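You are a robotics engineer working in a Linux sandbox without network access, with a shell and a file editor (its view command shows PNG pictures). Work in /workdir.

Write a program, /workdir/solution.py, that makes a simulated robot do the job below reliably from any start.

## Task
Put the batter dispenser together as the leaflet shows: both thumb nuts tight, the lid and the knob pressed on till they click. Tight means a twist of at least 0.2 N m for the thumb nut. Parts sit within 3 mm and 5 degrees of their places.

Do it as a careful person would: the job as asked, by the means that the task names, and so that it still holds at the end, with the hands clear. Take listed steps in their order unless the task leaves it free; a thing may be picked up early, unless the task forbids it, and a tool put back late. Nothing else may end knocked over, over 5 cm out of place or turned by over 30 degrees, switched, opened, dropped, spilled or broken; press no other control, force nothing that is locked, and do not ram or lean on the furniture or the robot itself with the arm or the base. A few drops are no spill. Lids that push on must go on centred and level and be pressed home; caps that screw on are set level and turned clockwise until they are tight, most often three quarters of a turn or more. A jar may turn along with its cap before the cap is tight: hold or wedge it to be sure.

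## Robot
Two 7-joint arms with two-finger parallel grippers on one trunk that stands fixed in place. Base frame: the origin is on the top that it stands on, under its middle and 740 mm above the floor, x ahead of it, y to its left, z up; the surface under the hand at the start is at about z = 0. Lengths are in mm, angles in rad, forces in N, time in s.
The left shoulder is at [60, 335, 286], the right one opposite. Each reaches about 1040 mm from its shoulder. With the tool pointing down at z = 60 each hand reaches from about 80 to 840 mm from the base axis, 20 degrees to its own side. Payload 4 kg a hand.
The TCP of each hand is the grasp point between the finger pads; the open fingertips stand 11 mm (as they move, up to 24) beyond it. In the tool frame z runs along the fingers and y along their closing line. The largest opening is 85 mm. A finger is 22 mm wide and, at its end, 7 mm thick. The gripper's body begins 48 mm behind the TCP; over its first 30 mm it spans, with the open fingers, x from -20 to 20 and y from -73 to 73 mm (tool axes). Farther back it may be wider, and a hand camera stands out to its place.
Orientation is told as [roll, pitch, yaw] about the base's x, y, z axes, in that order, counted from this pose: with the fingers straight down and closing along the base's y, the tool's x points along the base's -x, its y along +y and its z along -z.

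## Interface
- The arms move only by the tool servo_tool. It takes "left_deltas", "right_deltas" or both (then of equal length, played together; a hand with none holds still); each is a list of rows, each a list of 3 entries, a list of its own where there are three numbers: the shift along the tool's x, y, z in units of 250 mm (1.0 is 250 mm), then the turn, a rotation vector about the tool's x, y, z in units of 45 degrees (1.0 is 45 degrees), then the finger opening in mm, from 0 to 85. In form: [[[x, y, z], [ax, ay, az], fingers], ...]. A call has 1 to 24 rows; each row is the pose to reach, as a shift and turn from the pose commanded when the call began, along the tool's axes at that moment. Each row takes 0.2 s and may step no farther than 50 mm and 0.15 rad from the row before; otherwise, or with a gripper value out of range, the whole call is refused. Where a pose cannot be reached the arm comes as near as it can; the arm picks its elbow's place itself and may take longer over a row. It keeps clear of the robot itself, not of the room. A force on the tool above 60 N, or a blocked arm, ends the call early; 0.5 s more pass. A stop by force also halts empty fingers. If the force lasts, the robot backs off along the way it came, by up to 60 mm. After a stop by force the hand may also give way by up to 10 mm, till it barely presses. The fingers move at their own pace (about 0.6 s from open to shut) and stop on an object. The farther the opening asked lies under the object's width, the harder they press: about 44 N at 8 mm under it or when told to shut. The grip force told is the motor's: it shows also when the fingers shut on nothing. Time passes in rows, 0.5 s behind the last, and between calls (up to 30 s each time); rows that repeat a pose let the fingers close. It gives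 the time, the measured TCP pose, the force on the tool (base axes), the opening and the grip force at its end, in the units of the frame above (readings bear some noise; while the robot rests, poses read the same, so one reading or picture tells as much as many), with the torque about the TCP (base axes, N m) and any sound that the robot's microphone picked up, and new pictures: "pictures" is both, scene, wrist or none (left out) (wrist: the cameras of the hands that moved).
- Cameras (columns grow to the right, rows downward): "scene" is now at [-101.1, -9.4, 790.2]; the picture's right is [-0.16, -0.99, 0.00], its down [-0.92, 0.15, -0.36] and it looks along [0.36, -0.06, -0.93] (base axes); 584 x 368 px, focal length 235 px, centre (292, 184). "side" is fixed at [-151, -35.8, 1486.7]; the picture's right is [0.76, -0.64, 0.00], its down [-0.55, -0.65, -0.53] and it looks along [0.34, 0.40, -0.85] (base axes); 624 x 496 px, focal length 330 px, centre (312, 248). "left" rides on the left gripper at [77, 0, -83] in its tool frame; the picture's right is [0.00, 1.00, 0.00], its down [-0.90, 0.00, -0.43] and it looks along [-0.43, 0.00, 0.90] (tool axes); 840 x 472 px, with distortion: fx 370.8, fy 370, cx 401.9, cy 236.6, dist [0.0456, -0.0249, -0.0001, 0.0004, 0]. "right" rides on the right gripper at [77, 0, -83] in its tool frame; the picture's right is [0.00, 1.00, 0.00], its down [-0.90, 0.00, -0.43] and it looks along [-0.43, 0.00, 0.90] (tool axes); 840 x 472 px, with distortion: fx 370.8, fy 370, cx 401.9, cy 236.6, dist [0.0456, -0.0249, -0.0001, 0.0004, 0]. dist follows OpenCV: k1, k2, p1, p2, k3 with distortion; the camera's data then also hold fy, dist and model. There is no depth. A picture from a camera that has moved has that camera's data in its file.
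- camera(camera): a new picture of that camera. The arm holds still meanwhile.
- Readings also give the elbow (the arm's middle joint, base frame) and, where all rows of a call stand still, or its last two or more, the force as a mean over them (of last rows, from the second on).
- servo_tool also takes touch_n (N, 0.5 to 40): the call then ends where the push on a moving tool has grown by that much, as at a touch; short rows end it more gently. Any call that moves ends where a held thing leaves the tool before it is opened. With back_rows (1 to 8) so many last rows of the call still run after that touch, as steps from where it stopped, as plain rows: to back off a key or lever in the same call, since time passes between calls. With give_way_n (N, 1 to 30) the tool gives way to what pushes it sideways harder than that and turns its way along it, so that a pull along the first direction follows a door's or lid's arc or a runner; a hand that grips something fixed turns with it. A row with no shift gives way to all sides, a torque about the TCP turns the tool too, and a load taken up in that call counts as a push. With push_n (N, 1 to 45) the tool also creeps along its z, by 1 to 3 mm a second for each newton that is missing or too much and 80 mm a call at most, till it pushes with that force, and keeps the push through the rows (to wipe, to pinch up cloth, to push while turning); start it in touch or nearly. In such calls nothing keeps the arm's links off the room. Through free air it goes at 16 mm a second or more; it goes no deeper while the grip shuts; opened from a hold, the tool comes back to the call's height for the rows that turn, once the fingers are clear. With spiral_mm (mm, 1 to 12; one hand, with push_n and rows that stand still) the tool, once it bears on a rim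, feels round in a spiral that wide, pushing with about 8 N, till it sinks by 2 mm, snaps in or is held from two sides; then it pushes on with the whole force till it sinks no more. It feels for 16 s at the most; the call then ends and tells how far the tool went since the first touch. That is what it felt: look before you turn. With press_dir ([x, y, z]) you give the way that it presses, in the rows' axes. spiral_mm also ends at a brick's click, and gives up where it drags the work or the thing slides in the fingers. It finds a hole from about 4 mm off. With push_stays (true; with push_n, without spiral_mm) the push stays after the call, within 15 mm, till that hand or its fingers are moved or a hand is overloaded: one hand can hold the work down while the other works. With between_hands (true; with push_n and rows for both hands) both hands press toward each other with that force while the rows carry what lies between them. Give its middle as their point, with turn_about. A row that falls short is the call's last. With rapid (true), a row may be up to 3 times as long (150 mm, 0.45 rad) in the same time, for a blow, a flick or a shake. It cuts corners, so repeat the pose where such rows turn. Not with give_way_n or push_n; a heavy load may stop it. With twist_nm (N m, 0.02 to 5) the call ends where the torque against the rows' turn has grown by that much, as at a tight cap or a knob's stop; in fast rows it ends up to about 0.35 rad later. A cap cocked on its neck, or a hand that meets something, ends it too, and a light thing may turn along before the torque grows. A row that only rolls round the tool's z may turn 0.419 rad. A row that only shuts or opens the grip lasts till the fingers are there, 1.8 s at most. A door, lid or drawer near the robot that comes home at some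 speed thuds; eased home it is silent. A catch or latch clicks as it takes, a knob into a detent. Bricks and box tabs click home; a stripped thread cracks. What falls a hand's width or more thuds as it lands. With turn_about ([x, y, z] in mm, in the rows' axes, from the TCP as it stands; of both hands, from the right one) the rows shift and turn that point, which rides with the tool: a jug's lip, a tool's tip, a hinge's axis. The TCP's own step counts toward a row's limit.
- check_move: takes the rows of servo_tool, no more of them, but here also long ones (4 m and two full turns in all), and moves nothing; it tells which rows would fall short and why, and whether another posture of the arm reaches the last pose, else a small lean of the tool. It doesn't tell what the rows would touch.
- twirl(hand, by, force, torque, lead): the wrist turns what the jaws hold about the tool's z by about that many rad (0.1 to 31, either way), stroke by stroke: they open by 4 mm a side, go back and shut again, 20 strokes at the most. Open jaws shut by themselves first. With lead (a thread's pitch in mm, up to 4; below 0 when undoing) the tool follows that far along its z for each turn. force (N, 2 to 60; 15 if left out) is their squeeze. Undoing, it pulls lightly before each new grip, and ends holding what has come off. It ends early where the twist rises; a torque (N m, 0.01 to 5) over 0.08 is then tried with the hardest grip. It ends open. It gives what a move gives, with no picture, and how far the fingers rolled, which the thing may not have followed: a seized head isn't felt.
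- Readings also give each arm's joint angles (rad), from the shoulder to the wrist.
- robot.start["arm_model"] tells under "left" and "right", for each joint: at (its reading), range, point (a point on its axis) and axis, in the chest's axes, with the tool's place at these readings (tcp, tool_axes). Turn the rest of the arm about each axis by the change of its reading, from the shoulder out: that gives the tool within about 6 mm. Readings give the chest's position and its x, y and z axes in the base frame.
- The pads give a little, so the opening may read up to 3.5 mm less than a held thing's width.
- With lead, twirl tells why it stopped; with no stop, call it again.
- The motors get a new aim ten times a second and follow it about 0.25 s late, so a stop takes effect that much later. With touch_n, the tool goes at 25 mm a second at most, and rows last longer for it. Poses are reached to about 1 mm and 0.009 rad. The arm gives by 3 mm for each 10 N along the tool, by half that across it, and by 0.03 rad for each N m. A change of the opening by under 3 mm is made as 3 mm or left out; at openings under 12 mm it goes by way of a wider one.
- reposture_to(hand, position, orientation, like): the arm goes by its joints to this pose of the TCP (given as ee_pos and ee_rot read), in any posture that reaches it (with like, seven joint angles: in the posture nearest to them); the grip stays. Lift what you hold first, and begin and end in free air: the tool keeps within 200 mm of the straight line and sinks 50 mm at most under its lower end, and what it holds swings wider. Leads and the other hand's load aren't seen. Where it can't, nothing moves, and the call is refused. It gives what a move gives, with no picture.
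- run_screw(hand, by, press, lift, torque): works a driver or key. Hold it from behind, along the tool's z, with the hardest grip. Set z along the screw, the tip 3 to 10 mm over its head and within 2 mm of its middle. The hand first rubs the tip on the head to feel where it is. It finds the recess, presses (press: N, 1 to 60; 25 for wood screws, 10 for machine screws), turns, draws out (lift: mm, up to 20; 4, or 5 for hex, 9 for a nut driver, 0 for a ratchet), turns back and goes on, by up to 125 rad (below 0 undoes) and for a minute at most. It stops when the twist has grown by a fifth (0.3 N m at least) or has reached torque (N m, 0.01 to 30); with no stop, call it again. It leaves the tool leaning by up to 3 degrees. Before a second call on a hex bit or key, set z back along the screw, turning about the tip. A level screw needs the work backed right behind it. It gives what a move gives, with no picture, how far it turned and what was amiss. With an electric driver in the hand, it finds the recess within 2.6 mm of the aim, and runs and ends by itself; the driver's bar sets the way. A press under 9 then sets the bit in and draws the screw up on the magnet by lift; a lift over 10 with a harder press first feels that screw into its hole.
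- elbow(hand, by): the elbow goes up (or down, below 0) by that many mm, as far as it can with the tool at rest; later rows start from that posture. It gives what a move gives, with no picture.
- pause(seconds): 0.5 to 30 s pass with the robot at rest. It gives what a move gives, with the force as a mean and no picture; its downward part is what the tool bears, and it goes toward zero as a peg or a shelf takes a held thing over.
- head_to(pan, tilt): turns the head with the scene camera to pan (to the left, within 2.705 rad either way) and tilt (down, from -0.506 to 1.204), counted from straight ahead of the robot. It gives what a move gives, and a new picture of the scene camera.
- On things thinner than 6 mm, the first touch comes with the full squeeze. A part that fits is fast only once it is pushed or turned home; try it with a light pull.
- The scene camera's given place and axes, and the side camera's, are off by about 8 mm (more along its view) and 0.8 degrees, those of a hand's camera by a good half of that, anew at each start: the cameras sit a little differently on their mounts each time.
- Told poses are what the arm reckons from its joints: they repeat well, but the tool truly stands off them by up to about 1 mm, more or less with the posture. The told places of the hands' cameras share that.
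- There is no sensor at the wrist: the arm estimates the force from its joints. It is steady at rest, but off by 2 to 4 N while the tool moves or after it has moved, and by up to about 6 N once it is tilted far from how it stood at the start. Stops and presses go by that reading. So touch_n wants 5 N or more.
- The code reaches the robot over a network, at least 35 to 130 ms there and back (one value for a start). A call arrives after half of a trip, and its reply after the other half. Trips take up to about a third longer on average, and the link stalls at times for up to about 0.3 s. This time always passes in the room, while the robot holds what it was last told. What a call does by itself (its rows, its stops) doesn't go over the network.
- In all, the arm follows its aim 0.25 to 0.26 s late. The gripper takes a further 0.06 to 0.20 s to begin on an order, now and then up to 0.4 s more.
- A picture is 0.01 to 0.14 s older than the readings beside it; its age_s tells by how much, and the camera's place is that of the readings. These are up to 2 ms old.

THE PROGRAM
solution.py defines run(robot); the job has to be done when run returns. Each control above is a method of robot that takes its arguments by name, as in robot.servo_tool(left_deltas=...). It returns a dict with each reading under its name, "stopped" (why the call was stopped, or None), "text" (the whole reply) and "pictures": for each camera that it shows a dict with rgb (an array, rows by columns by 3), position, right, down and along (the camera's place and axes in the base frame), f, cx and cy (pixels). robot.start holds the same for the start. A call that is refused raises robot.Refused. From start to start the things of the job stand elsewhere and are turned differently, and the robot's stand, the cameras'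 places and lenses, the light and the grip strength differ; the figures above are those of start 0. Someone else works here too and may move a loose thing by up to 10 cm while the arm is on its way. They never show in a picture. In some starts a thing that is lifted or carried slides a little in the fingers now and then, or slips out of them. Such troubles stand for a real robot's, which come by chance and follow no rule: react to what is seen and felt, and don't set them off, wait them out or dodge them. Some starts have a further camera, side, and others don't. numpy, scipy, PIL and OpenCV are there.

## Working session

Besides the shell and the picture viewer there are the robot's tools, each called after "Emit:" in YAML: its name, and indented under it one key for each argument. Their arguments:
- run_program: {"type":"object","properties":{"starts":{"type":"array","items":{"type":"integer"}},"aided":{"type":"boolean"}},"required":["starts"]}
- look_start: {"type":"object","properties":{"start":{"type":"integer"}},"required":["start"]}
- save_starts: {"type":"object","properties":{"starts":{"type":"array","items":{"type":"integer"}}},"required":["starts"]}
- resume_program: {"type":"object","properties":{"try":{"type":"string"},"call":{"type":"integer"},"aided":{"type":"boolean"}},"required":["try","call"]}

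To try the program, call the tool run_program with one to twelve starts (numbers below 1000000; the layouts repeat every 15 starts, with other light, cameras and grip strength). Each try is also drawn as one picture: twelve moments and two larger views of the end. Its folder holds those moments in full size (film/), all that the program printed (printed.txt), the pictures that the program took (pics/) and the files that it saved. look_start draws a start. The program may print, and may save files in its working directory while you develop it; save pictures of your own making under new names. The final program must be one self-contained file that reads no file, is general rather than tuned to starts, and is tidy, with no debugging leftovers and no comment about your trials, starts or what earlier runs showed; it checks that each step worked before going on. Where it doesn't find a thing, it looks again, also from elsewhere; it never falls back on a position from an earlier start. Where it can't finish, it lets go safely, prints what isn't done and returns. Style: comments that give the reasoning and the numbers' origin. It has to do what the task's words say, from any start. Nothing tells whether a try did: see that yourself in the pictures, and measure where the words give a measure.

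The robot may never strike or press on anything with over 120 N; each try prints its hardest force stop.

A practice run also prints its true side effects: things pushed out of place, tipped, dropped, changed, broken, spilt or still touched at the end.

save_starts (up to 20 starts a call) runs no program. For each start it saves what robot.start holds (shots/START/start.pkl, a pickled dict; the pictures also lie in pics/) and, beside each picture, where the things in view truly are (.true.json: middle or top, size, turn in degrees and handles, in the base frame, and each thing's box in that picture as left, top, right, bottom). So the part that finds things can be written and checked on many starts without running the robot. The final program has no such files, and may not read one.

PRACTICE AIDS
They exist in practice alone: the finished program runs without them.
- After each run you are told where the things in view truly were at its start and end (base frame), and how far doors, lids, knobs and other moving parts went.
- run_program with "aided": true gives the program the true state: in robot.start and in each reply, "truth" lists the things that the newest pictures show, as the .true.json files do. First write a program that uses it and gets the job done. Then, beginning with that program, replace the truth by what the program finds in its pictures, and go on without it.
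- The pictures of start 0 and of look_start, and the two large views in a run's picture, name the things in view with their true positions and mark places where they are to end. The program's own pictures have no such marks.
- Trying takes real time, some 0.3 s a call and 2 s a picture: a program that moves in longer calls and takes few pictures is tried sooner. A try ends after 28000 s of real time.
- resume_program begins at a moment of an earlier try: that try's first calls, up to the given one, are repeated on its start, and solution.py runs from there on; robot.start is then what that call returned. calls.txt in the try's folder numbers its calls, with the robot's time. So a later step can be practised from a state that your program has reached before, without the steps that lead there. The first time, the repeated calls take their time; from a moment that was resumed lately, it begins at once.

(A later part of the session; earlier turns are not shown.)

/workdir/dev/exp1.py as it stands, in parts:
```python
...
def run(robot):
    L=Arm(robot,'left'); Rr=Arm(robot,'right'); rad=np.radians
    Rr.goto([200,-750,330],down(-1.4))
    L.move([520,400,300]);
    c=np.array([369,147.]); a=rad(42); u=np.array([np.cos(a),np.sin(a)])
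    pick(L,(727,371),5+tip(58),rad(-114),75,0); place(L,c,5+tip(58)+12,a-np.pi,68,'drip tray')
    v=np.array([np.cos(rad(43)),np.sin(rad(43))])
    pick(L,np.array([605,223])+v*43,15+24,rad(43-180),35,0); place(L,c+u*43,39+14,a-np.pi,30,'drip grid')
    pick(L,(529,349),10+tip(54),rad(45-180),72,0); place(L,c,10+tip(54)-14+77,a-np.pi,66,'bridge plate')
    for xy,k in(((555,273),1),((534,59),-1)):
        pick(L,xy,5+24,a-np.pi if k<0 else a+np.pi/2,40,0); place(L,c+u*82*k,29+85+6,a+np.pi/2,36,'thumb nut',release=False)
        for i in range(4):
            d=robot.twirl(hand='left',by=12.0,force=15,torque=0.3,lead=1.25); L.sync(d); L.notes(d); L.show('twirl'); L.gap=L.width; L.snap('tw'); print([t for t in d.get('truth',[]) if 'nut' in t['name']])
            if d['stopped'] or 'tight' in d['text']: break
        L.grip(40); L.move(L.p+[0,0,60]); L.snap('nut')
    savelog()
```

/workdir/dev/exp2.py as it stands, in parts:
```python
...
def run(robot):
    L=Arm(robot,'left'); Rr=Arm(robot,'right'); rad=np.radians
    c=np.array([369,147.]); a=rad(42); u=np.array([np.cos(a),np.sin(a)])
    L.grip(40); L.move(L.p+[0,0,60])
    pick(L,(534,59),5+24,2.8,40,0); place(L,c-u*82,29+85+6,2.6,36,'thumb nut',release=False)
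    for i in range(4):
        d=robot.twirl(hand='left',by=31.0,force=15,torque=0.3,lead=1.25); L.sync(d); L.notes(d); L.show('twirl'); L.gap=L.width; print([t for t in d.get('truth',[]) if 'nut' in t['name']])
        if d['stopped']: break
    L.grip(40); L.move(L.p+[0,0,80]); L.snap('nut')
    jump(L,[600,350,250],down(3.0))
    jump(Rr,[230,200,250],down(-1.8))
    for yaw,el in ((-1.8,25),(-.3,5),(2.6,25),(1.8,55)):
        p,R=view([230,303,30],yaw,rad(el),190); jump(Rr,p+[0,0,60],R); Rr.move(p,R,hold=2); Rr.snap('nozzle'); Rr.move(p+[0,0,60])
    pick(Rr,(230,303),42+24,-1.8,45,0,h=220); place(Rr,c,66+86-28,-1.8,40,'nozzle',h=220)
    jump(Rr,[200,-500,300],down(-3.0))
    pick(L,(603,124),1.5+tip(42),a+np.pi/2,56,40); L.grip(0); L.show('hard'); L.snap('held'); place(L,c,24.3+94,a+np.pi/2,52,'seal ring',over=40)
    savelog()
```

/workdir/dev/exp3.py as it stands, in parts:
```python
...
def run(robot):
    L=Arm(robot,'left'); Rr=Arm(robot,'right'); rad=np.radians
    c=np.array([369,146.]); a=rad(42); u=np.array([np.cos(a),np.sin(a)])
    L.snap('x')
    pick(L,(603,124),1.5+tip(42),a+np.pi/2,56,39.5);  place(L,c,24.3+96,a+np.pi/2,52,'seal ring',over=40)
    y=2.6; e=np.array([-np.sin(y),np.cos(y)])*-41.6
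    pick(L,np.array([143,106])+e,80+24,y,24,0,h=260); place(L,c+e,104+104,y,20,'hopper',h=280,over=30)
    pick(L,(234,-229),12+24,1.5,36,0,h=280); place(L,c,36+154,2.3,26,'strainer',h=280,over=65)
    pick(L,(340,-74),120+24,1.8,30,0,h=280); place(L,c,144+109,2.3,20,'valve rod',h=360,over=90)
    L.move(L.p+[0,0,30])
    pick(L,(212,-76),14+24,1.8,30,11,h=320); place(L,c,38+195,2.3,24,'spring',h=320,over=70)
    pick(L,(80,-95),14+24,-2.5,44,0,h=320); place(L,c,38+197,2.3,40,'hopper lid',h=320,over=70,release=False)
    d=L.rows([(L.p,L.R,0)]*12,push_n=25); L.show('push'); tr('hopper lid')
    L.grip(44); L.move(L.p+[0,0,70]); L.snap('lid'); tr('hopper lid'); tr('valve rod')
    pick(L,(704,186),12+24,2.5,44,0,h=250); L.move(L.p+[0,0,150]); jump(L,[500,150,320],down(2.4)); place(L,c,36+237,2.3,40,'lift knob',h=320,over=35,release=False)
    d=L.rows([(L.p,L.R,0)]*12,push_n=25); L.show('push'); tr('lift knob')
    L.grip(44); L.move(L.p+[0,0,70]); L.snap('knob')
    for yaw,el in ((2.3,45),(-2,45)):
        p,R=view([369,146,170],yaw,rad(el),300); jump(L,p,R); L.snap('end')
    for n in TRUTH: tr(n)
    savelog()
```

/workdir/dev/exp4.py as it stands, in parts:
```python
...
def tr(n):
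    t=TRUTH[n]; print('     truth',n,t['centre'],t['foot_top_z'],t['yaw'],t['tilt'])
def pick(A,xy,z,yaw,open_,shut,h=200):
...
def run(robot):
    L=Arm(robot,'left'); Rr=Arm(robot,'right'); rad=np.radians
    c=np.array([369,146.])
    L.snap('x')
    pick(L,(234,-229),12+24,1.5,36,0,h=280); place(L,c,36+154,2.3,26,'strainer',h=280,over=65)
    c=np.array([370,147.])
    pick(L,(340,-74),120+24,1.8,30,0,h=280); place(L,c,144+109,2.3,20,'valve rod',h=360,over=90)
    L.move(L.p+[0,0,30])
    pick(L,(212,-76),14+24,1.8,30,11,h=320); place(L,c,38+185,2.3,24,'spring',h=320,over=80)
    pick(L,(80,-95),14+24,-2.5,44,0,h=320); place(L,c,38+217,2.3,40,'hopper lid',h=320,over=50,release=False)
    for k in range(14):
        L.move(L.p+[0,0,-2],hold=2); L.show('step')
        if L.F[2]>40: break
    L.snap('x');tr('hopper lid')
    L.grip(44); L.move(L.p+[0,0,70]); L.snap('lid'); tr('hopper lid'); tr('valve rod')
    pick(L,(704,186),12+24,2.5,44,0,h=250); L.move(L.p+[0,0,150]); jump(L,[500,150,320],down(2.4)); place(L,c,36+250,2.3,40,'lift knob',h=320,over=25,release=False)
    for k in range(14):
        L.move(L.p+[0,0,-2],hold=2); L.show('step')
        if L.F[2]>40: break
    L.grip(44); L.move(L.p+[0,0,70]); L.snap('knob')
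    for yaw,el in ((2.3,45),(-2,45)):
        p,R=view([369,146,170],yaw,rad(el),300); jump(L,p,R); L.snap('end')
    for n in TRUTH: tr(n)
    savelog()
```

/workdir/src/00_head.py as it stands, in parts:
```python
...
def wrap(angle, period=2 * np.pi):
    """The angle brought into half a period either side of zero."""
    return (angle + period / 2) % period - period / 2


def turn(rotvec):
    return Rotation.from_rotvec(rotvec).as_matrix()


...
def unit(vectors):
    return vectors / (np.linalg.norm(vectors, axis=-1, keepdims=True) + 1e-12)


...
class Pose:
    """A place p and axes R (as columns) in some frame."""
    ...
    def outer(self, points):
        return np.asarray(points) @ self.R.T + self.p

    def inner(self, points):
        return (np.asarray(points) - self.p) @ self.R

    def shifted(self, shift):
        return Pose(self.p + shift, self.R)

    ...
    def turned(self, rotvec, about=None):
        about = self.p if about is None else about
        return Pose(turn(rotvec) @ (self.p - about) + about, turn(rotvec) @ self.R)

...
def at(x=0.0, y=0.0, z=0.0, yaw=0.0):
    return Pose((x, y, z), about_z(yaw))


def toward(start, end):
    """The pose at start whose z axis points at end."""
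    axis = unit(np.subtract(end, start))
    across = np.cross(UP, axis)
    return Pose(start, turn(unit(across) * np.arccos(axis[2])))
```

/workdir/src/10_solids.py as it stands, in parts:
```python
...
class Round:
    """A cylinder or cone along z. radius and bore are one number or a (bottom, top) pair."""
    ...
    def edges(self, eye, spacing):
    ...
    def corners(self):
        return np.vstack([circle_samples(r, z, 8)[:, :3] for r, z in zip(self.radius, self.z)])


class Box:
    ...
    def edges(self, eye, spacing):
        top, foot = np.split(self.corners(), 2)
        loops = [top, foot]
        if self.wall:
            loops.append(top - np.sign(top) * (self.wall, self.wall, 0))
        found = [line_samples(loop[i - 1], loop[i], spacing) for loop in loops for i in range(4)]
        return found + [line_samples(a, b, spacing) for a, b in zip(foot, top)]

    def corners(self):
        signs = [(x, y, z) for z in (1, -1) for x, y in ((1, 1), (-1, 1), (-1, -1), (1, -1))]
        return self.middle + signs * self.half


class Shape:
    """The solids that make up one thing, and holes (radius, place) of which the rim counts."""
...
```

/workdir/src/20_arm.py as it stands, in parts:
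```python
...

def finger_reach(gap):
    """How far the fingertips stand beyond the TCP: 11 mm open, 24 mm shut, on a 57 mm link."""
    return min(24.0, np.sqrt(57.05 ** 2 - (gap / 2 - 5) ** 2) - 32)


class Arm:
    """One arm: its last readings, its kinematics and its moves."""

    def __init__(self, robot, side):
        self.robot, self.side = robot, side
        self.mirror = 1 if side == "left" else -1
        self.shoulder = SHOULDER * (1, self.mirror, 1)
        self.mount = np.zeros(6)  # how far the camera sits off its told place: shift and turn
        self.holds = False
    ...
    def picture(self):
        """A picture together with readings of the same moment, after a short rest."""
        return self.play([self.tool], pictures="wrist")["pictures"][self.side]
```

View /workdir/pics/m.png

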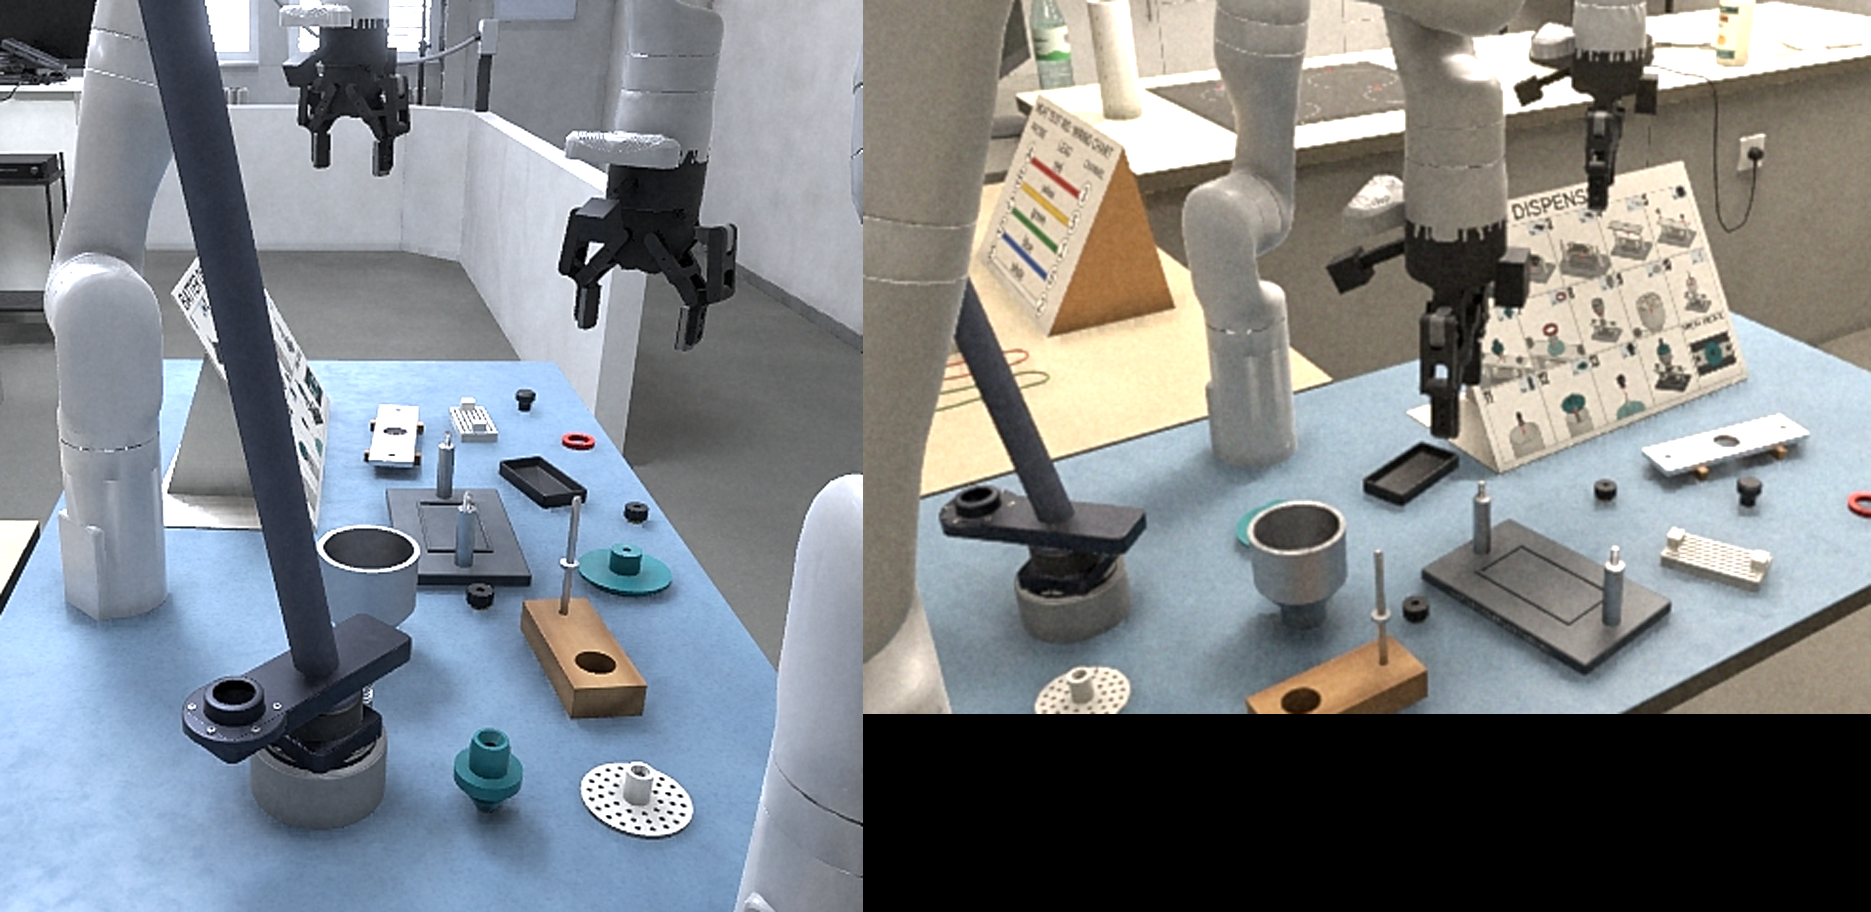

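```bash
cd /workdir; cat > src/15_shapes.py <<'EOF'


# All sizes are in mm, measured by fitting edges in close pictures and by closing the fingers
# on the parts. Each shape stands as it sits in the dispenser, with z = 0 at its bottom.
STUD_X = 82.0
SHAPES = {
    "stand": Shape(
        Box(210, 130, 0, 16), Box(118, 66, 16, 19.5, wall=3),
        *[Round(radius, z0, z1, place=at(x)) for x in (-STUD_X, STUD_X)
          for radius, z0, z1 in ((9, 16, 78), (3.8, 78, 95))]),
    "tray": Shape(Box(109.5, 57.5, 0, 17.8, wall=2.8), Box(106, 54, 0.5, 4)),
    "grid": Shape(Box(100, 48, 0, 13.8),
                  *[Box(13.7, 18.8, 13.8, 28, place=at(x)) for x in (-43, 43)]),
    "bridge": Shape(Box(200, 54, 0, 8),
                    holes=[(16, at(z=8)), (4.2, at(-STUD_X, z=8)), (4.2, at(STUD_X, z=8))]),
    "nut": Shape(Round(12.5, 5.5, 18, bore=3.9), Round(8.1, 0, 5.5, bore=3.9)),
    "nozzle": Shape(Round((8, 15), 0, 14), Round(15, 14, 26), Round(24, 26, 36),
                    Round(14, 36, 56), Round((14, 12.5), 56, 60), holes=[(8, at(z=60))]),
    "ring": Shape(Round(21, 0, 8, bore=14.4)),
    "hopper": Shape(Round(44.1, 50, 100, bore=39.3),
                    Round((21.1, 44.1), 24.4, 50, bore=(14.8, 35)),
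                    Round(21.1, 0, 24.4, bore=14.8)),
    "strainer": Shape(Round(38.75, 0, 4), Round(9.6, 4, 28), holes=[(6.5, at(z=28))]),
    "rod": Shape(Round(3.55, 0, 144), Round(8, 73.3, 76.3)),
    "spring": Shape(Round(7.5, 0, 32, bore=6)),
    "lid": Shape(Round(38.7, 0, 7.2), Round(45.55, 7.2, 11), Round(15, 11, 33),
                 holes=[(3.95, at(z=33))]),
    "knob": Shape(Round(8.75, 0, 16), Round(13.85, 16, 25), Round((13.85, 11), 25, 28)),
    "block": Shape(Box(140, 60, 0, 30), holes=[(19, at(-35, z=30))]),
    "rest": Shape(Box(120, 14, 0, 14), *[Box(14, 72, 0, 14, place=at(x)) for x in (-50, 50)]),
    "leaflet": Shape(Box(420, 4, 0, 305, place=toward((0, -94, 0), (0, 58, 264))),
                     Box(420, 193, 0, 3)),
}

# The robot's own parts that stand on the table: the head's mast and both arms' columns.
TRUNK = Shape(
    Round(50, 0, 85), Box(175, 70, 85, 120, place=at(-15)),
    Round(18, 0, 700, place=toward((0, 0, 100), (-110, 0, 790))),
    *[Round(50, 0, 335, place=at(60, y)) for y in (-330, 330)])


def finger_reach(gap):
    """How far the fingertips stand beyond the TCP: 11 mm open, 24 mm shut, on a 57 mm link."""
    return min(24.0, np.sqrt(57.05 ** 2 - (gap / 2 - 5) ** 2) - 32)


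def finger_shape(gap):
    """Both fingers with their links, in the tool's frame."""
    tip, solids = finger_reach(gap), []

    def link(side, width, thick, *ends):
        start, end = np.array([(0, side * y, z) for y, z in ends])
        return Box(width, thick, 0, np.linalg.norm(end - start), place=toward(start, end))

    for side in (-1, 1):
        pad, knuckle = gap / 2, (gap / 2 + 24, tip - 52)
        solids += [link(side, 22, 7, (pad + 3.5, tip - 37.5), (pad + 3.5, tip)),
                   link(side, 22, 14, (pad + 7, tip - 50), (pad + 7, tip - 19)),
                   link(side, 27, 15, (knuckle[0] + 4, tip - 56), (pad + 8, tip - 33)),
                   link(side, 39, 12, (13, -77), (pad + 9, tip - 42)),
                   link(side, 27, 16, (56 + gap / 12, -66 - gap / 4), knuckle)]
    return Shape(*solids)


# The rest of the hand up to the wrist, in the tool's frame: palm, flange, camera and fittings.
HAND_BODY = Shape(
    Box(60, 90, -100, -62), Round(47, -340, -95), Box(55, 46, -120, -70, place=at(82)),
    Box(40, 46, -135, -85, place=at(-55)), Box(45, 95, -185, -140, place=at(62)))
EOF
python - <<'EOF'
s=open('/workdir/src/20_arm.py').read()
a=s.index('def finger_reach'); b=s.index('class Arm:')
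open('/workdir/src/20_arm.py','w').write(s[:a]+s[b:])
EOF
cat > src/30_view.py <<'EOF'


# ---------------------------------------------------------------- pictures

# The hand camera's place and its right, down and along axes in the tool's frame, as told.
CAMERA = Pose((77, 0, -83), np.array([[0, 1, 0], [-0.9031, 0, -0.4294], [-0.4294, 0, 0.9031]]).T)


def ramp(value, low, high):
    """0 at low, 1 at high, in either order."""
    return np.clip((value - low) / (high - low), 0, 1)


def colour_layers(rgb):
    """For each colour class, how well each pixel fits it (0 to 1).

    Colours count against the table's, which is the bluest large area in a picture. That takes
    out the camera's cast and exposure, and a shadow on the table still reads as table.
    """
    red, green, blue = np.moveaxis(np.log(cv2.GaussianBlur(rgb, (0, 0), 0.9) + 6), -1, 0)
    cool, sky, light = green - red, blue - green, (red + green + blue) / 3
    blueness = (cool + sky)[(cool - sky < 0.25) & (light > 4.0)]
    mode = np.percentile(blueness, 97)
    for _ in range(5):
        mode = np.median(blueness[np.abs(blueness - mode) < 0.07])
    table = (np.abs(cool + sky - mode) < 0.05) & (cool - sky < 0.25) & (light > 4.0)
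    cool, sky, light = (layer - np.median(layer[table]) for layer in (cool, sky, light))
    plain = ramp(cool, -0.45, -0.33) * ramp(cool, 0.25, 0.15) * ramp(sky, -0.4, -0.28)
    table = ramp(cool + sky, -0.17, -0.08) * ramp(cool, 0.25, 0.15) * ramp(light, -1.1, -0.8)
    return {
        "table": table,
        "teal": ramp(cool - sky, 0.15, 0.3) * ramp(cool, 0.05, 0.2),
        "red": ramp(cool - sky, -0.25, -0.5) * ramp(cool, -0.4, -0.6),
        "wood": ramp(sky, -0.25, -0.4) * ramp(cool - sky, -0.4, -0.25),
        "black": plain * (1 - table) * ramp(light, -0.15, -0.45),
        "white": plain * (1 - table) * ramp(light, -0.45, -0.1),
        "grey": plain * (1 - table),
    }


class View:
    """A picture, freed of lens distortion, with the pose of its camera."""

    def __init__(self, picture, arm=None):
        axes = np.array([picture["right"], picture["down"], picture["along"]]).T
        self.told = Pose(picture["position"], Rotation.from_matrix(axes).as_matrix())
        self.lens = np.array([[picture["f"], 0, picture["cx"]],
                              [0, picture.get("fy", picture["f"]), picture["cy"]], [0, 0, 1]])
        self.size = picture["rgb"].shape[1::-1]
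        source = cv2.initUndistortRectifyMap(
            self.lens, np.array(picture.get("dist", np.zeros(5)), float), None, self.lens,
            self.size, cv2.CV_32FC1)
        rgb = cv2.remap(picture["rgb"], *source, cv2.INTER_CUBIC,
                        borderMode=cv2.BORDER_REPLICATE).astype(np.float32)
        self.layers = colour_layers(rgb)
        # The root evens out the grain between dark and bright areas.
        self.tone = cv2.GaussianBlur(np.sqrt(rgb + 8), (0, 0), 0.7)
        self.grain = np.median(np.linalg.norm(np.diff(self.tone, axis=1), axis=2))
        free = cv2.remap(np.ones(self.size[::-1], np.uint8), *source, cv2.INTER_NEAREST)
        self.arm, self.mount = arm, arm.mount if arm else np.zeros(6)
        if arm:
            # The told place of a hand camera is steadiest when taken from the TCP's reading.
            self.tool = Pose(arm.tool.p, self.told.R @ CAMERA.R.T)
            self.told = self.tool * CAMERA
            for solid in finger_shape(arm.gap).solids:
                pixels = self.project((self.tool * solid.place).outer(solid.corners()))
                cv2.fillConvexPoly(free, cv2.convexHull(pixels.clip(-4e3, 4e3).astype(np.int32)), 0)
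        self.free = cv2.erode(free, np.ones((9, 9), np.uint8), borderValue=0).astype(np.float32)

    @property
    def camera(self):
        return self.told * Pose(self.mount[:3], turn(self.mount[3:]))

    def project(self, points):
        seen = self.camera.inner(points) @ self.lens.T
        return seen[..., :2] / np.maximum(seen[..., 2:], 1.0)

    def sample(self, image, pixels):
        """The image's values at the pixels, zero outside it."""
        rows = pixels.reshape(len(pixels), -1, 2).astype(np.float32)
        values = cv2.remap(image, rows, None, cv2.INTER_LINEAR)
        return values.reshape(pixels.shape[:-1] + image.shape[2:])

    def shows(self, points, things):
        """Which points are in the picture and hidden neither by fingers nor by these things."""
        shown = self.sample(self.free, self.project(points)) > 0.5
        eye = self.camera.p
        rays = unit(eye - points)
        steps = np.linspace(1, 8, 60)
        for thing in things:
            offset = thing.middle - points
            miss = np.linalg.norm(np.cross(offset, rays), axis=1)
            test = np.flatnonzero(shown & (miss < thing.shape.radius))
            # Walk along each line of sight; longer steps need a wider berth, or thin walls
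            # would be stepped over.
            walk = points[test, None] + rays[test, None] * np.cumsum(steps)[:, None]
            inside = thing.distance(walk) < np.maximum(steps / 2 - 1.5, -0.05)
            shown[test[inside.any(1)]] = False
        return shown
EOF
cat > dev/lib.py <<'EOF'
import pickle,glob,sys,time,types
def load(*names):
    return ''.join(open(f).read() for f in sorted(glob.glob('/workdir/src/*.py')) if not names or f.split('/')[-1][:2] in names)
exec(load())
np.set_printoptions(suppress=True,precision=2,linewidth=200)
NAMES={'dispenser stand':'stand','drip tray':'tray','drip grid':'grid','bridge plate':'bridge','nozzle':'nozzle','seal ring':'ring','hopper':'hopper','strainer':'strainer','valve rod':'rod','spring':'spring','thumb nut':'nut','hopper lid':'lid','lift knob':'knob','leaflet':'leaflet','drying block':'block','wooden rest':'rest'}
class FakeRobot:
    Refused=Exception
    def __init__(s,start): s.start=start
def fake_arm(read,side,mount):
    read=dict(read); read.setdefault('text',''); read.setdefault('stopped',None)
    a=Arm(FakeRobot(read),side); a.mount=mount; return a
def entry_view(e,mounts):
    p=dict(e['pic'])
    if 'png' in p: p['rgb']=cv2.imdecode(p['png'],1)
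    v=View(p,fake_arm(e['read'],e['cam'],mounts[e['cam']]) if e['cam'] in('left','right') else None); v.entry=e; v.rgb=p['rgb']; return v
def newmounts(): return {'left':np.zeros(6),'right':np.zeros(6)}
def log(run): return pickle.load(open(glob.glob(f'/workdir/runs/{run}*/log.pkl')[0],'rb'))
def true_things(truth):
    out=[]
    for t in truth or []:
        if t['name'] in NAMES and t['tilt']<3:
            out.append(Thing(NAMES[t['name']],at(t['centre'][0],t['centre'][1],t['foot_top_z'][0],np.radians(t['yaw']))))
    return out
def shot_views(n):
    import json
    s=pickle.load(open(f'/workdir/shots/{n}/start.pkl','rb')); out=[]
    for cam in('left','right','scene'):
        d=json.load(open(f'/workdir/shots/{n}/pics/000_{cam}.true.json')); d=d if isinstance(d,list) else d['things']
        out.append(entry_view(dict(pic=s['pictures'][cam],cam=cam,read=s,truth=d),newmounts()))
    return out
def draw(v,things,sc=2,c=None,half=None,mask=True,hidden=()):
    im=np.clip((v.tone**2-8)[...,::-1]*1.25,0,255).astype(np.uint8)
    if mask:
        cs,_=cv2.findContours((v.free>0.5).astype(np.uint8),cv2.RETR_LIST,cv2.CHAIN_APPROX_NONE); cv2.drawContours(im,cs,-1,(255,0,255),1)
    im=cv2.resize(im,None,fx=sc,fy=sc,interpolation=cv2.INTER_CUBIC)
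    for t in things:
        P,T=t.shape.edges(t.pose.inner(v.camera.p),max(1.5,np.linalg.norm(t.middle-v.camera.p)/80)); P=t.pose.outer(P); P=P[v.shows(P,list(things)+list(hidden))]
        for u in v.project(P): cv2.circle(im,tuple(np.round((u+.5)*sc-.5).astype(int)),1,(0,255,255),-1)
    if c is not None:
        u=v.project(np.array(c,float))*sc; im=cv2.getRectSubPix(im,(2*half,2*half),(float(u[0]),float(u[1])))
    return im
def sheet(ims,cols,f='/workdir/pics/m.png'):
    h=max(i.shape[0] for i in ims); w=max(i.shape[1] for i in ims)
    ims=[cv2.copyMakeBorder(i,0,h-i.shape[0],0,w-i.shape[1],0) for i in ims]
    while len(ims)%cols: ims.append(ims[0]*0)
    cv2.imwrite(f,np.vstack([np.hstack(ims[r:r+cols]) for r in range(0,len(ims),cols)]))
EOF
cat > src/35_fit.py <<'EOF'


# ---------------------------------------------------------------- fitting shapes to pictures

class Thing:
    """A shape at a pose."""

    def __init__(self, name, pose=None, shape=None):
        self.name, self.pose, self.shape = name, pose, shape or SHAPES[name]

    @property
    def middle(self):
        return self.pose.outer(self.shape.middle)

    def distance(self, points):
        return self.shape.distance(self.pose.inner(points))


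class Edges:
    """A thing's visible edge points in one view, and how sharp the picture is across each."""

    def __init__(self, view, thing, others):
        eye = thing.pose.inner(view.camera.p)
        pixel = np.linalg.norm(eye - thing.shape.middle) / view.lens[0, 0]
        points, ways = thing.shape.edges(eye, max(4 * pixel, thing.shape.radius / 40))
        shown = view.shows(thing.pose.outer(points), [thing, *others])
        self.view, self.thing, self.points, self.ways = view, thing, points[shown], ways[shown]

    def scan(self, reach):
        """Read the picture's slope along each edge's normal, reach pixels either way."""
        view, pose = self.view, self.thing.pose
        points = pose.outer(self.points)
        pixels = view.project(points)
        along = unit(view.project(points + self.ways @ pose.R.T * 0.1) - pixels)
        normal = along[:, ::-1] * (-1, 1)
        offsets = np.arange(-reach - 1, reach + 1.1, 0.5)
        line = pixels[:, None] + normal[:, None] * offsets[:, None]
        profile = sum(view.sample(view.tone, line + along[:, None] * k) for k in (-1.5, 0, 1.5)) / 3
        self.offsets = offsets[1:-1]
        self.slopes = np.linalg.norm(profile[:, 2:] - profile[:, :-2], axis=2)
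        self.slopes *= view.sample(view.free, line[:, 1:-1])
        # Pixels that each point moves along its normal, per mm and per rad of the thing or
        # of the camera on its mount.
        shift = np.stack([((view.project(points + 0.1 * axis) - pixels) * normal).sum(1) / 0.1
                          for axis in np.eye(3)], 1)
        camera = view.camera
        self.by_thing = np.c_[shift, np.cross(points - self.thing.middle, shift)]
        self.by_mount = -np.c_[shift @ camera.R, np.cross(points - camera.p, shift) @ camera.R]
        return self

    def sharpness(self, slopes):
        return ramp(slopes, 1.5 * self.view.grain, 1.5 * self.view.grain + 0.6)

    def peaks(self, reach):
        """For each point, how far off the likeliest edge lies (pixels) and what it counts."""
        self.scan(reach)
        left, here, right = self.slopes[:, :-2], self.slopes[:, 1:-1], self.slopes[:, 2:]
        offsets = self.offsets[1:-1]
        merit = here * (here >= right) * (here > left) * np.exp(-0.5 * (offsets / reach) ** 2)
        best = np.arange(len(merit)), merit.argmax(1)
        left, here, right = left[best], here[best], right[best]
        miss = offsets[best[1]] + 0.25 * (left - right) / np.minimum(left - 2 * here + right, -1e-6)
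        miss = np.where(merit[best] > 0, miss, reach)
        return miss, self.sharpness(here) * (merit[best] > 0) / (1 + (2.5 * miss / reach) ** 2) ** 2
EOF
cat > /tmp/a.py <<'EOF'
exec(open('/workdir/dev/lib.py').read())
L=log('010_start0'); M=newmounts(); M['left'][:3]=[2.4,-2.1,1.7]
T={}
for e in L:
    for t in true_things(e['truth']): T[(t.name,round(t.pose.p[0]))]=t
T=list(T.values())+[Thing('trunk',Pose(),TRUNK)]
ims=[draw(entry_view(L[i],M),T,1.15) for i in (0,5,6,11,12,13)]
sheet(ims,2)
EOF
time python /tmp/a.py
```

```text
real	0m1.539s
user	0m1.529s
sys	0m0.152s
```

View /workdir/pics/m.png

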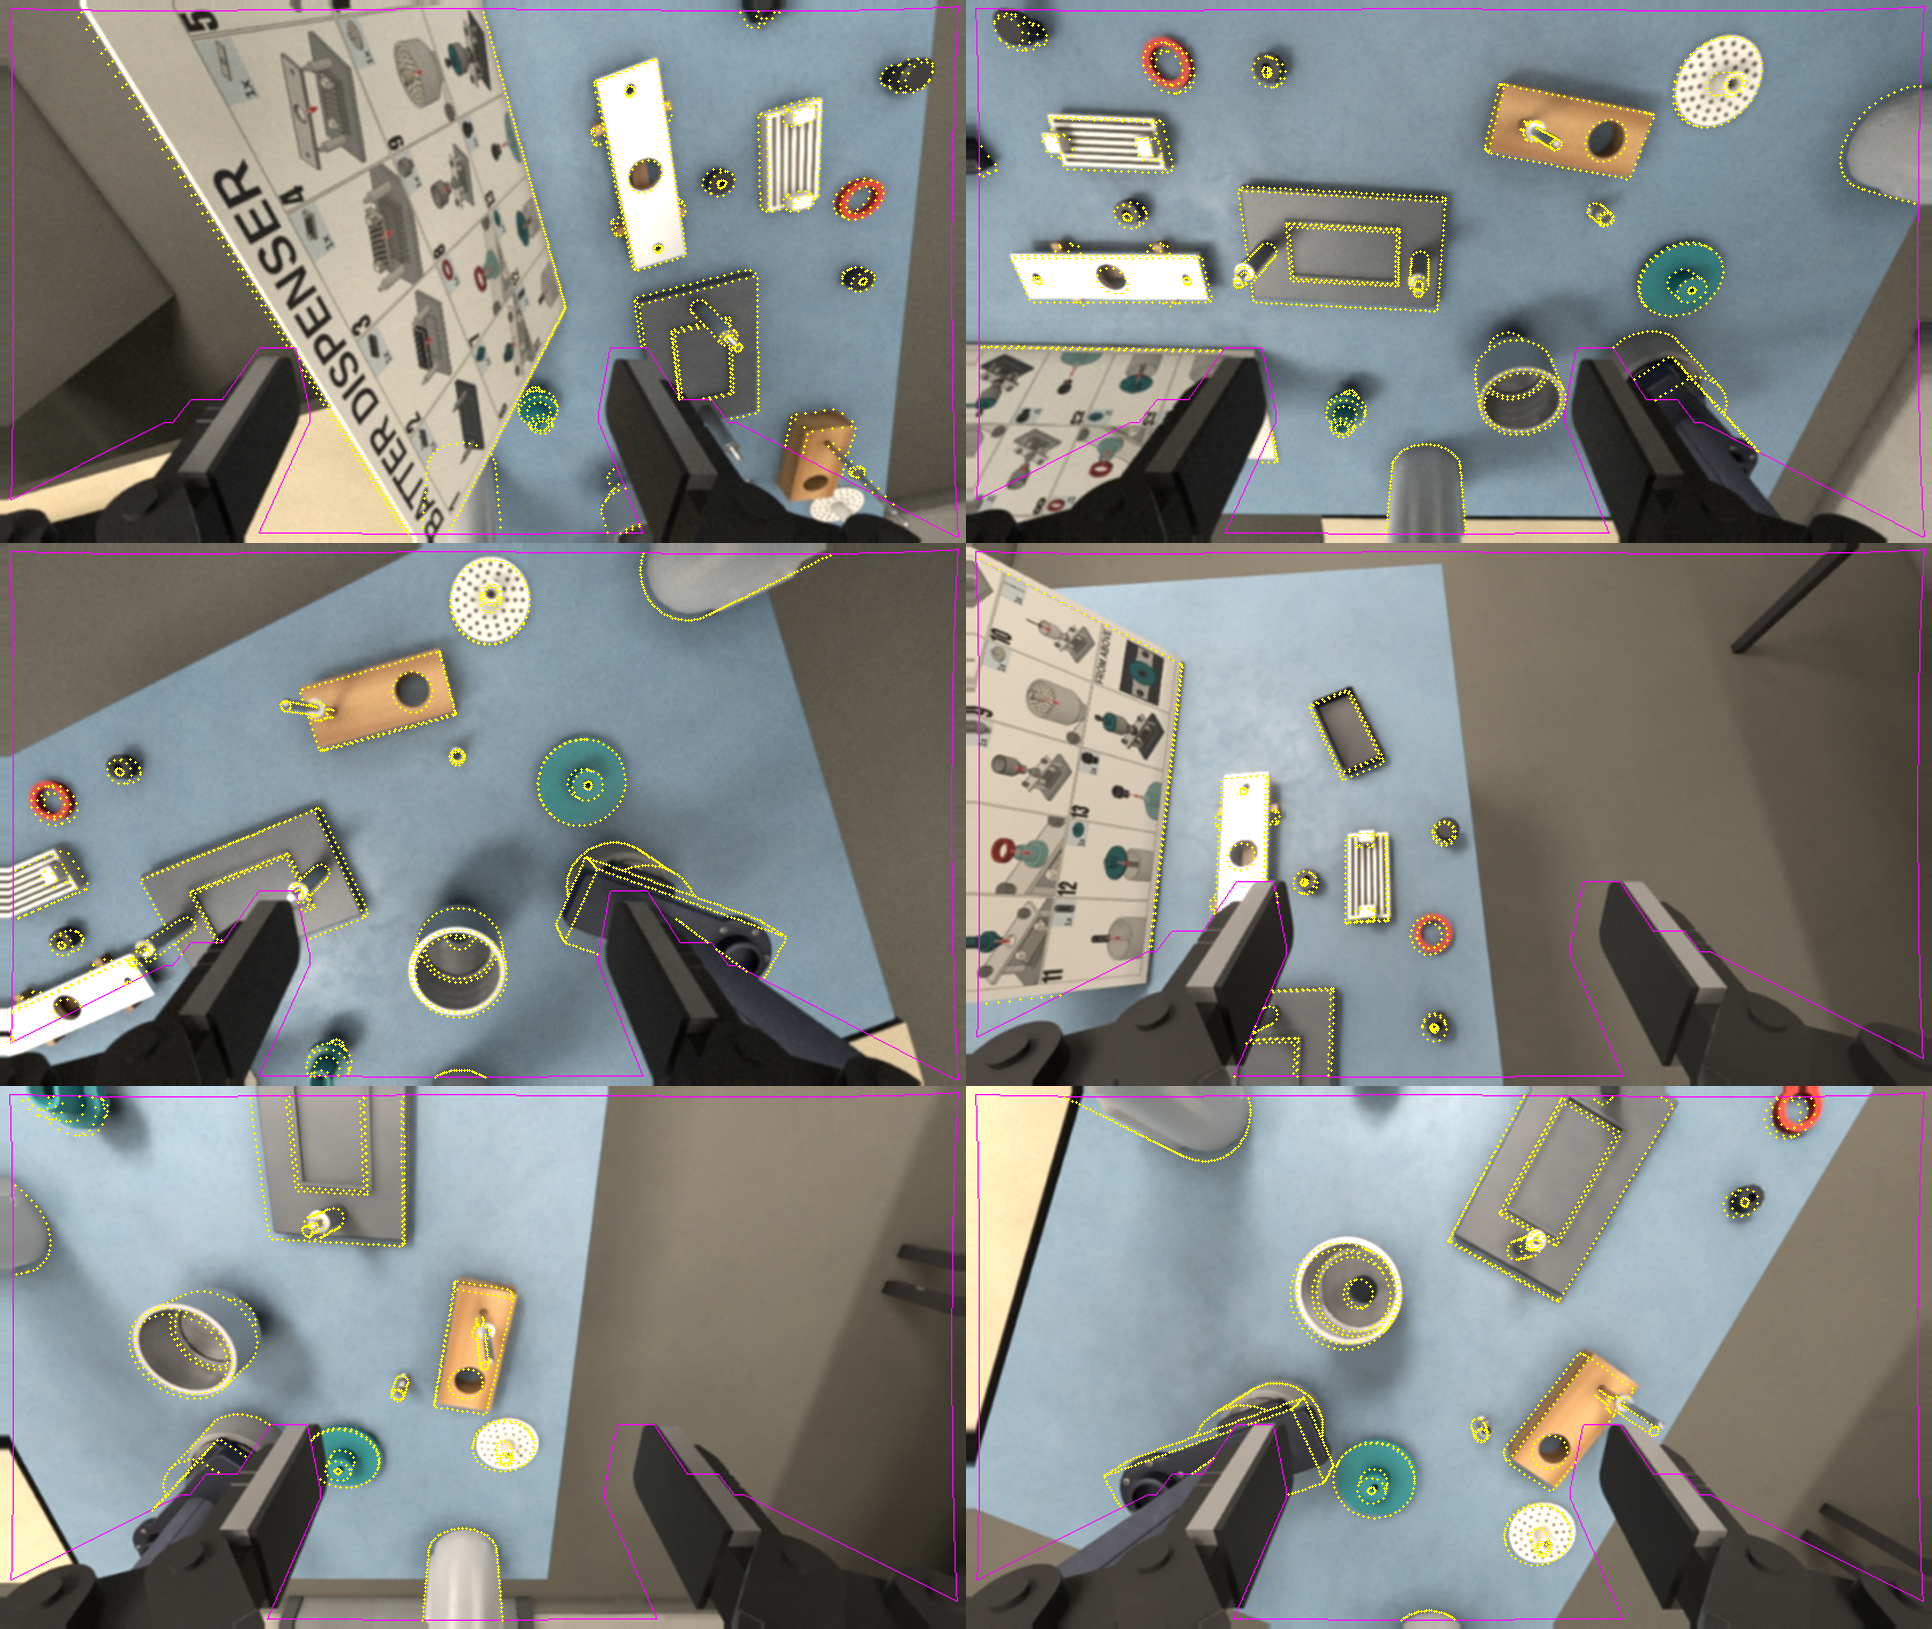

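```bash
cd /workdir; cat > src/35_fit.py <<'EOF'


# ---------------------------------------------------------------- fitting shapes to pictures

class Thing:
    """A shape at a pose."""

    def __init__(self, name, pose=None, shape=None):
        self.name, self.pose, self.shape = name, pose, shape or SHAPES[name]

    @property
    def middle(self):
        return self.pose.outer(self.shape.middle)

    def distance(self, points):
        return self.shape.distance(self.pose.inner(points))

    def nudge(self, step):
        """Shift by the first three numbers and turn about the middle by the last three."""
        self.pose = self.pose.turned(step[3:], self.middle).shifted(step[:3])


class Edges:
    """The edge points of a thing that one view shows, and where the picture has them."""

    def __init__(self, view, thing, others):
        eye = thing.pose.inner(view.camera.p)
        self.pixel = np.linalg.norm(eye - thing.shape.middle) / view.lens[0, 0]
        points, ways = thing.shape.edges(eye, max(4 * self.pixel, thing.shape.radius / 40))
        shown = view.shows(thing.pose.outer(points), [thing])
        whole = view.shows(thing.pose.outer(points), [thing], anywhere=True).sum()
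        shown[shown] = view.shows(thing.pose.outer(points[shown]), others)
        self.view, self.thing, self.points, self.ways = view, thing, points[shown], ways[shown]
        self.share = shown.sum() / max(whole, 1) if shown.sum() >= 8 else 0.0

    def lay_out(self):
        """Project the points, and note by how many pixels each moves across its edge per mm
        and per rad of the thing, and of the camera on its mount."""
        view, pose, camera = self.view, self.thing.pose, self.view.camera
        points = pose.outer(self.points)
        self.pixels = view.project(points)
        self.along = unit(view.project(points + 0.1 * self.ways @ pose.R.T) - self.pixels)
        self.normal = self.along[:, ::-1] * (-1, 1)
        shift = np.stack([((view.project(points + 0.1 * axis) - self.pixels) * self.normal).sum(1)
                          for axis in np.eye(3)], 1) / 0.1
        self.by_thing = np.c_[shift, np.cross(points - self.thing.middle, shift)]
        self.by_mount = -np.c_[shift @ camera.R, np.cross(points - camera.p, shift) @ camera.R]

    def slopes(self, reach):
        """The picture's slope across each edge, in half pixels from -reach to reach."""
        offsets = np.arange(-2 * reach - 1, 2 * reach + 2) / 2
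        line = self.pixels[:, None] + self.normal[:, None] * offsets[:, None]
        tone = sum(self.view.sample(self.view.tone, line + k * self.along[:, None])
                   for k in (-1.5, 0, 1.5)) / 3
        free = self.view.sample(self.view.free, line[:, 1:-1])
        return np.linalg.norm(tone[:, 2:] - tone[:, :-2], axis=2) * free

    def peaks(self, reach):
        """For each point, how far off its edge lies (pixels), and how much that counts."""
        self.lay_out()
        slopes = self.slopes(reach + 1)
        left, here, right = slopes[:, :-2], slopes[:, 1:-1], slopes[:, 2:]
        offsets = np.arange(-2 * reach - 1, 2 * reach + 2) / 2
        merit = here * (here >= right) * (here > left) * np.exp(-0.5 * (offsets / reach) ** 2)
        best = np.arange(len(merit)), merit.argmax(1)
        left, here, right = left[best], here[best], right[best]
        miss = offsets[best[1]] + 0.25 * (left - right) / np.minimum(left - 2 * here + right, -1e-6)
        miss = np.where(merit[best] > 0, miss, reach)
        sharp = ramp(here - 1.5 * self.view.grain, 0, 0.5) * (merit[best] > 0)
        return miss, sharp / (1 + (1.5 * miss / reach) ** 2) ** 2

    def support(self):
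        """The share of the points that lie on an edge of the picture."""
        return float(self.peaks(2)[1].mean())


# Steps spread evenly over six dimensions, for the rough search of a fit.
TRIALS = np.vstack([np.zeros(6), np.random.default_rng(0).uniform(-1, 1, (1200, 6))])

# The errors of neighbouring edge points go together, so a whole view counts only as much as
# 25 points that are each good to half a pixel.
VIEW_WEIGHT = 25 / 0.5 ** 2


def fit(thing, views, others, spread, axes=np.eye(3)):
    """Move the thing onto its edges in the views; return the support that it finds (0 to 1).

    spread tells how far it may be off: three shifts (mm) and three turns (rad) along axes.
    """
    basis = np.kron(np.eye(2), axes) * spread
    moved = np.zeros(6)

    def sightings():
        return [e for e in (Edges(view, thing, others) for view in views) if e.share > 0.15]

    edges = sightings()
    for scale in (1.0, 0.3) if edges else ():
        merit = 0
        for e in edges:
            e.lay_out()
            moves = (scale * TRIALS) @ (e.by_thing @ basis).T
            reach = int(min(np.abs(moves).max(), 60)) + 2
            sharp = np.sqrt(ramp(e.slopes(reach) - e.view.grain, 0, 2)).astype(np.float32)
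            sharp = cv2.GaussianBlur(sharp, (0, 1), 0.5 + reach / 6)
            columns = np.rint(2 * (moves + reach)).astype(int).clip(0, 4 * reach)
            merit = merit + e.share * sharp[np.arange(len(sharp)), columns].mean(1)
        step = scale * TRIALS[np.argmax(merit * (1 - 0.02 * scale * (TRIALS ** 2).sum(1)))]
        thing.nudge(basis @ step)
        moved += step
    edges = sightings()
    for reach in (3, 2, 2, 2) if edges else ():
        normal, pull = np.eye(6), -moved
        for e in edges:
            miss, weight = e.peaks(reach)
            rows, weight = e.by_thing @ basis, weight * VIEW_WEIGHT * e.share / len(weight)
            normal, pull = normal + rows.T * weight @ rows, pull + rows.T @ (weight * miss)
        step = np.linalg.solve(normal, pull)
        thing.nudge(basis @ step)
        moved += step
    return float(np.mean([e.support() for e in edges])) if edges else 0.0


def calibrate(arms, things, views, others, reaches):
    """Adjust the cameras' mounts and the things' places on the table until all views agree."""
    size = 6 * len(arms) + 3 * len(things)
    # The mounts are told to within about 5 mm and half a degree.
    prior = np.r_[np.tile([5.0] * 3 + [0.01] * 3, len(arms)), np.tile([10, 10, 0.1], len(things))]
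    for count, reach in enumerate(reaches):
        if count % 3 == 0:
            edges = [Edges(view, thing, [t for t in others if t is not thing])
                     for view in views if view.arm in arms for thing in things]
        normal, pull = np.diag(prior ** -2.0), np.zeros(size)
        pull[:6 * len(arms)] = -np.concatenate([arm.mount for arm in arms])
        pull /= prior ** 2
        for e in (e for e in edges if e.share > 0.4):
            miss, weight = e.peaks(reach)
            rows, weight = np.zeros((len(miss), size)), weight * VIEW_WEIGHT * e.share / len(miss)
            first = 6 * arms.index(e.view.arm)
            rows[:, first:first + 6] = e.by_mount
            first = 6 * len(arms) + 3 * things.index(e.thing)
            rows[:, first:first + 3] = e.by_thing[:, [0, 1, 5]]
            normal, pull = normal + rows.T * weight @ rows, pull + rows.T @ (weight * miss)
        step = np.linalg.solve(normal, pull)
        for arm, change in zip(arms, step[:6 * len(arms)].reshape(-1, 6)):
            arm.mount += change
        for thing, (x, y, yaw) in zip(things, step[6 * len(arms):].reshape(-1, 3)):
            thing.nudge(np.array([x, y, 0, 0, 0, yaw]))
EOF
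python - <<'EOF'
s=open('/workdir/src/30_view.py').read()
s=s.replace('''    def shows(self, points, things):
        """Which points are in the picture and hidden neither by fingers nor by these things."""
        shown = self.sample(self.free, self.project(points)) > 0.5
''','''    def shows(self, points, things, anywhere=False):
        """Which points these things don't hide and, unless anywhere, the picture takes in."""
        shown = anywhere | (self.sample(self.free, self.project(points)) > 0.5)
''')
s=s.replace('''        rows = pixels.reshape(len(pixels), -1, 2).astype(np.float32)
''','''        if not pixels.size:
            return np.zeros(pixels.shape[:-1] + image.shape[2:])
        rows = pixels.reshape(len(pixels), -1, 2).astype(np.float32)
''')
s=s.replace('''            # Walk along each''','''            if not len(test):
                continue
            # Walk along each''')
open('/workdir/src/30_view.py','w').write(s)
EOF
cat > /tmp/a.py <<'EOF'
exec(open('/workdir/dev/lib.py').read())
for run in('010_start0','010_start10'):
    L=log(run); M=newmounts()
    T={}
    for e in L:
        for t in true_things(e['truth']): T[(t.name,round(t.pose.p[0]))]=t
    T=list(T.values()); tr=Thing('trunk',Pose(),TRUNK)
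    p0=[t.pose for t in T]
    t0=time.time()
    V=[entry_view(e,M) for e in L if e['cam']!='scene']; print(time.time()-t0)
    arms=[fake_arm(L[0]['read'],s,M[s]) for s in('left','right')]
    for v in V: v.arm=arms[v.arm.side=='right']
    use=[t for t in T if t.name not in('leaflet','rest')]
    calibrate(arms,use,V,T+[tr],(8,8,6,6,4,4,3,2,2)); print(time.time()-t0)
    print(M['left']*[1,1,1,57,57,57],M['right']*[1,1,1,57,57,57])
    for t,p in zip(T,p0):
        sup=[(round(e.share,1),round(e.support(),2)) for e in (Edges(v,t,[o for o in T+[tr] if o is not t]) for v in V) if e.share>0.5]
        print(t.name,t.pose.p-p.p,round(np.degrees(wrap(t.pose.yaw-p.yaw)),1),' '.join('%.2f'%s[1] for s in sup))
EOF
time python /tmp/a.py
```

```text
0.9265666007995605
3.6176843643188477
[ 2.86 -1.7   1.95 -0.24  0.01 -0.32] [-4.05  5.29  2.54  0.16 -0.04 -0.04]
stand [ 0.2  -0.15  0.  ] -0.3 0.50 0.48 0.54 0.49 0.57 0.58 0.64
tray [0.2  1.25 0.  ] 0.4 0.56 0.53
grid [-0.37  0.49  0.  ] 0.2 0.63 0.52 0.85 0.64 0.75 0.75
bridge [0.21 0.38 0.  ] 0.2 0.74 0.75 0.67 0.74
nozzle [ 0.1  -0.22  0.  ] 2.1 0.50 0.53 0.60 0.55 0.63
ring [ 0.53 -0.37  0.  ] -0.3 0.86 0.83 0.82 0.89 0.82 0.93 0.86
hopper [ 0.27 -0.44  0.  ] 27.3 0.67 0.65 0.56 0.76 0.75
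strainer [ 0.37 -0.1   0.  ] -0.8 0.65 0.75 0.79 0.64 0.66 0.74 0.73
rod [-0.26  0.13  0.  ] -13.3 0.64 0.61 0.61 0.65 0.64 0.65
nut [0.07 0.24 0.  ] -2.3 0.76 0.61 0.79 0.67 0.65
nut [ 0.52 -0.38  0.  ] -1.9 0.79 0.67 0.71 0.71 0.77 0.71 0.79
lid [-0.49  0.06  0.  ] 0.4 0.67 0.63 0.64 0.67 0.78
knob [0.1  0.81 0.  ] 0.5 0.80 0.82 0.76 0.81 0.76
leaflet [0. 0. 0.] 0.0 0.40 0.41 0.49
rest [0. 0. 0.] 0.0 
spring [ 0.29 -0.    0.  ] 37.0 0.49 0.38 0.53 0.62 0.52
block [-0.04  0.18  0.  ] 0.3 0.74 0.83 0.69 0.76 0.78 0.75
1.0786166191101074
3.759880542755127
[-1.71  0.57  6.19  0.18  0.08 -0.3 ] [ 2.71 -2.66  3.32 -0.22 -0.41 -0.12]
stand [1.04 0.24 0.  ] -0.2 0.44 0.52 0.56 0.55 0.53
tray [ 0.37 -0.33  0.  ] -0.5 0.55 0.45 0.68 0.45 0.52
grid [0.94 0.17 0.  ] 0.2 0.63 0.68 0.81 0.73 0.79 0.68 0.86 0.68
bridge [ 0.74 -0.2   0.  ] -0.2 0.70 0.67 0.81 0.79 0.59 0.82 0.79 0.78
nozzle [ 0.17 -0.35  0.  ] 3.4 0.57 0.52 0.53 0.59
ring [ 0.99 -0.45  0.  ] -0.4 0.90 0.89 0.89 0.90 0.90 0.88 0.91
hopper [0.33 0.24 0.  ] 7.0 0.56 0.74 0.51
strainer [ 0.66 -0.81  0.  ] 0.2 0.68 0.84 0.69 0.71
rod [ 0.46 -1.22  0.  ] 0.1 0.79 0.68 0.69 0.55
spring [0.74 0.05 0.  ] 2.6 0.65 0.40 0.54 0.58
nut [0.65 0.17 0.  ] -0.3 0.68 0.83 0.62 0.86
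nut [1.17 0.1  0.  ] -0.3 0.84 0.73 0.68 0.80 0.79 0.80 0.71 0.71
lid [0.23 0.13 0.  ] 0.3 0.65
knob [0.32 0.1  0.  ] -0.8 0.64 0.78 0.89 0.76 0.79 0.73 0.72 0.72
rest [0. 0. 0.] 0.0 
leaflet [0. 0. 0.] 0.0 0.52 0.51 0.21 0.65 0.53 0.19
block [ 0.47 -0.16  0.  ] -0.1 0.81 0.60 0.77 0.76
real	0m9.960s
user	0m10.877s
sys	0m0.695s
```

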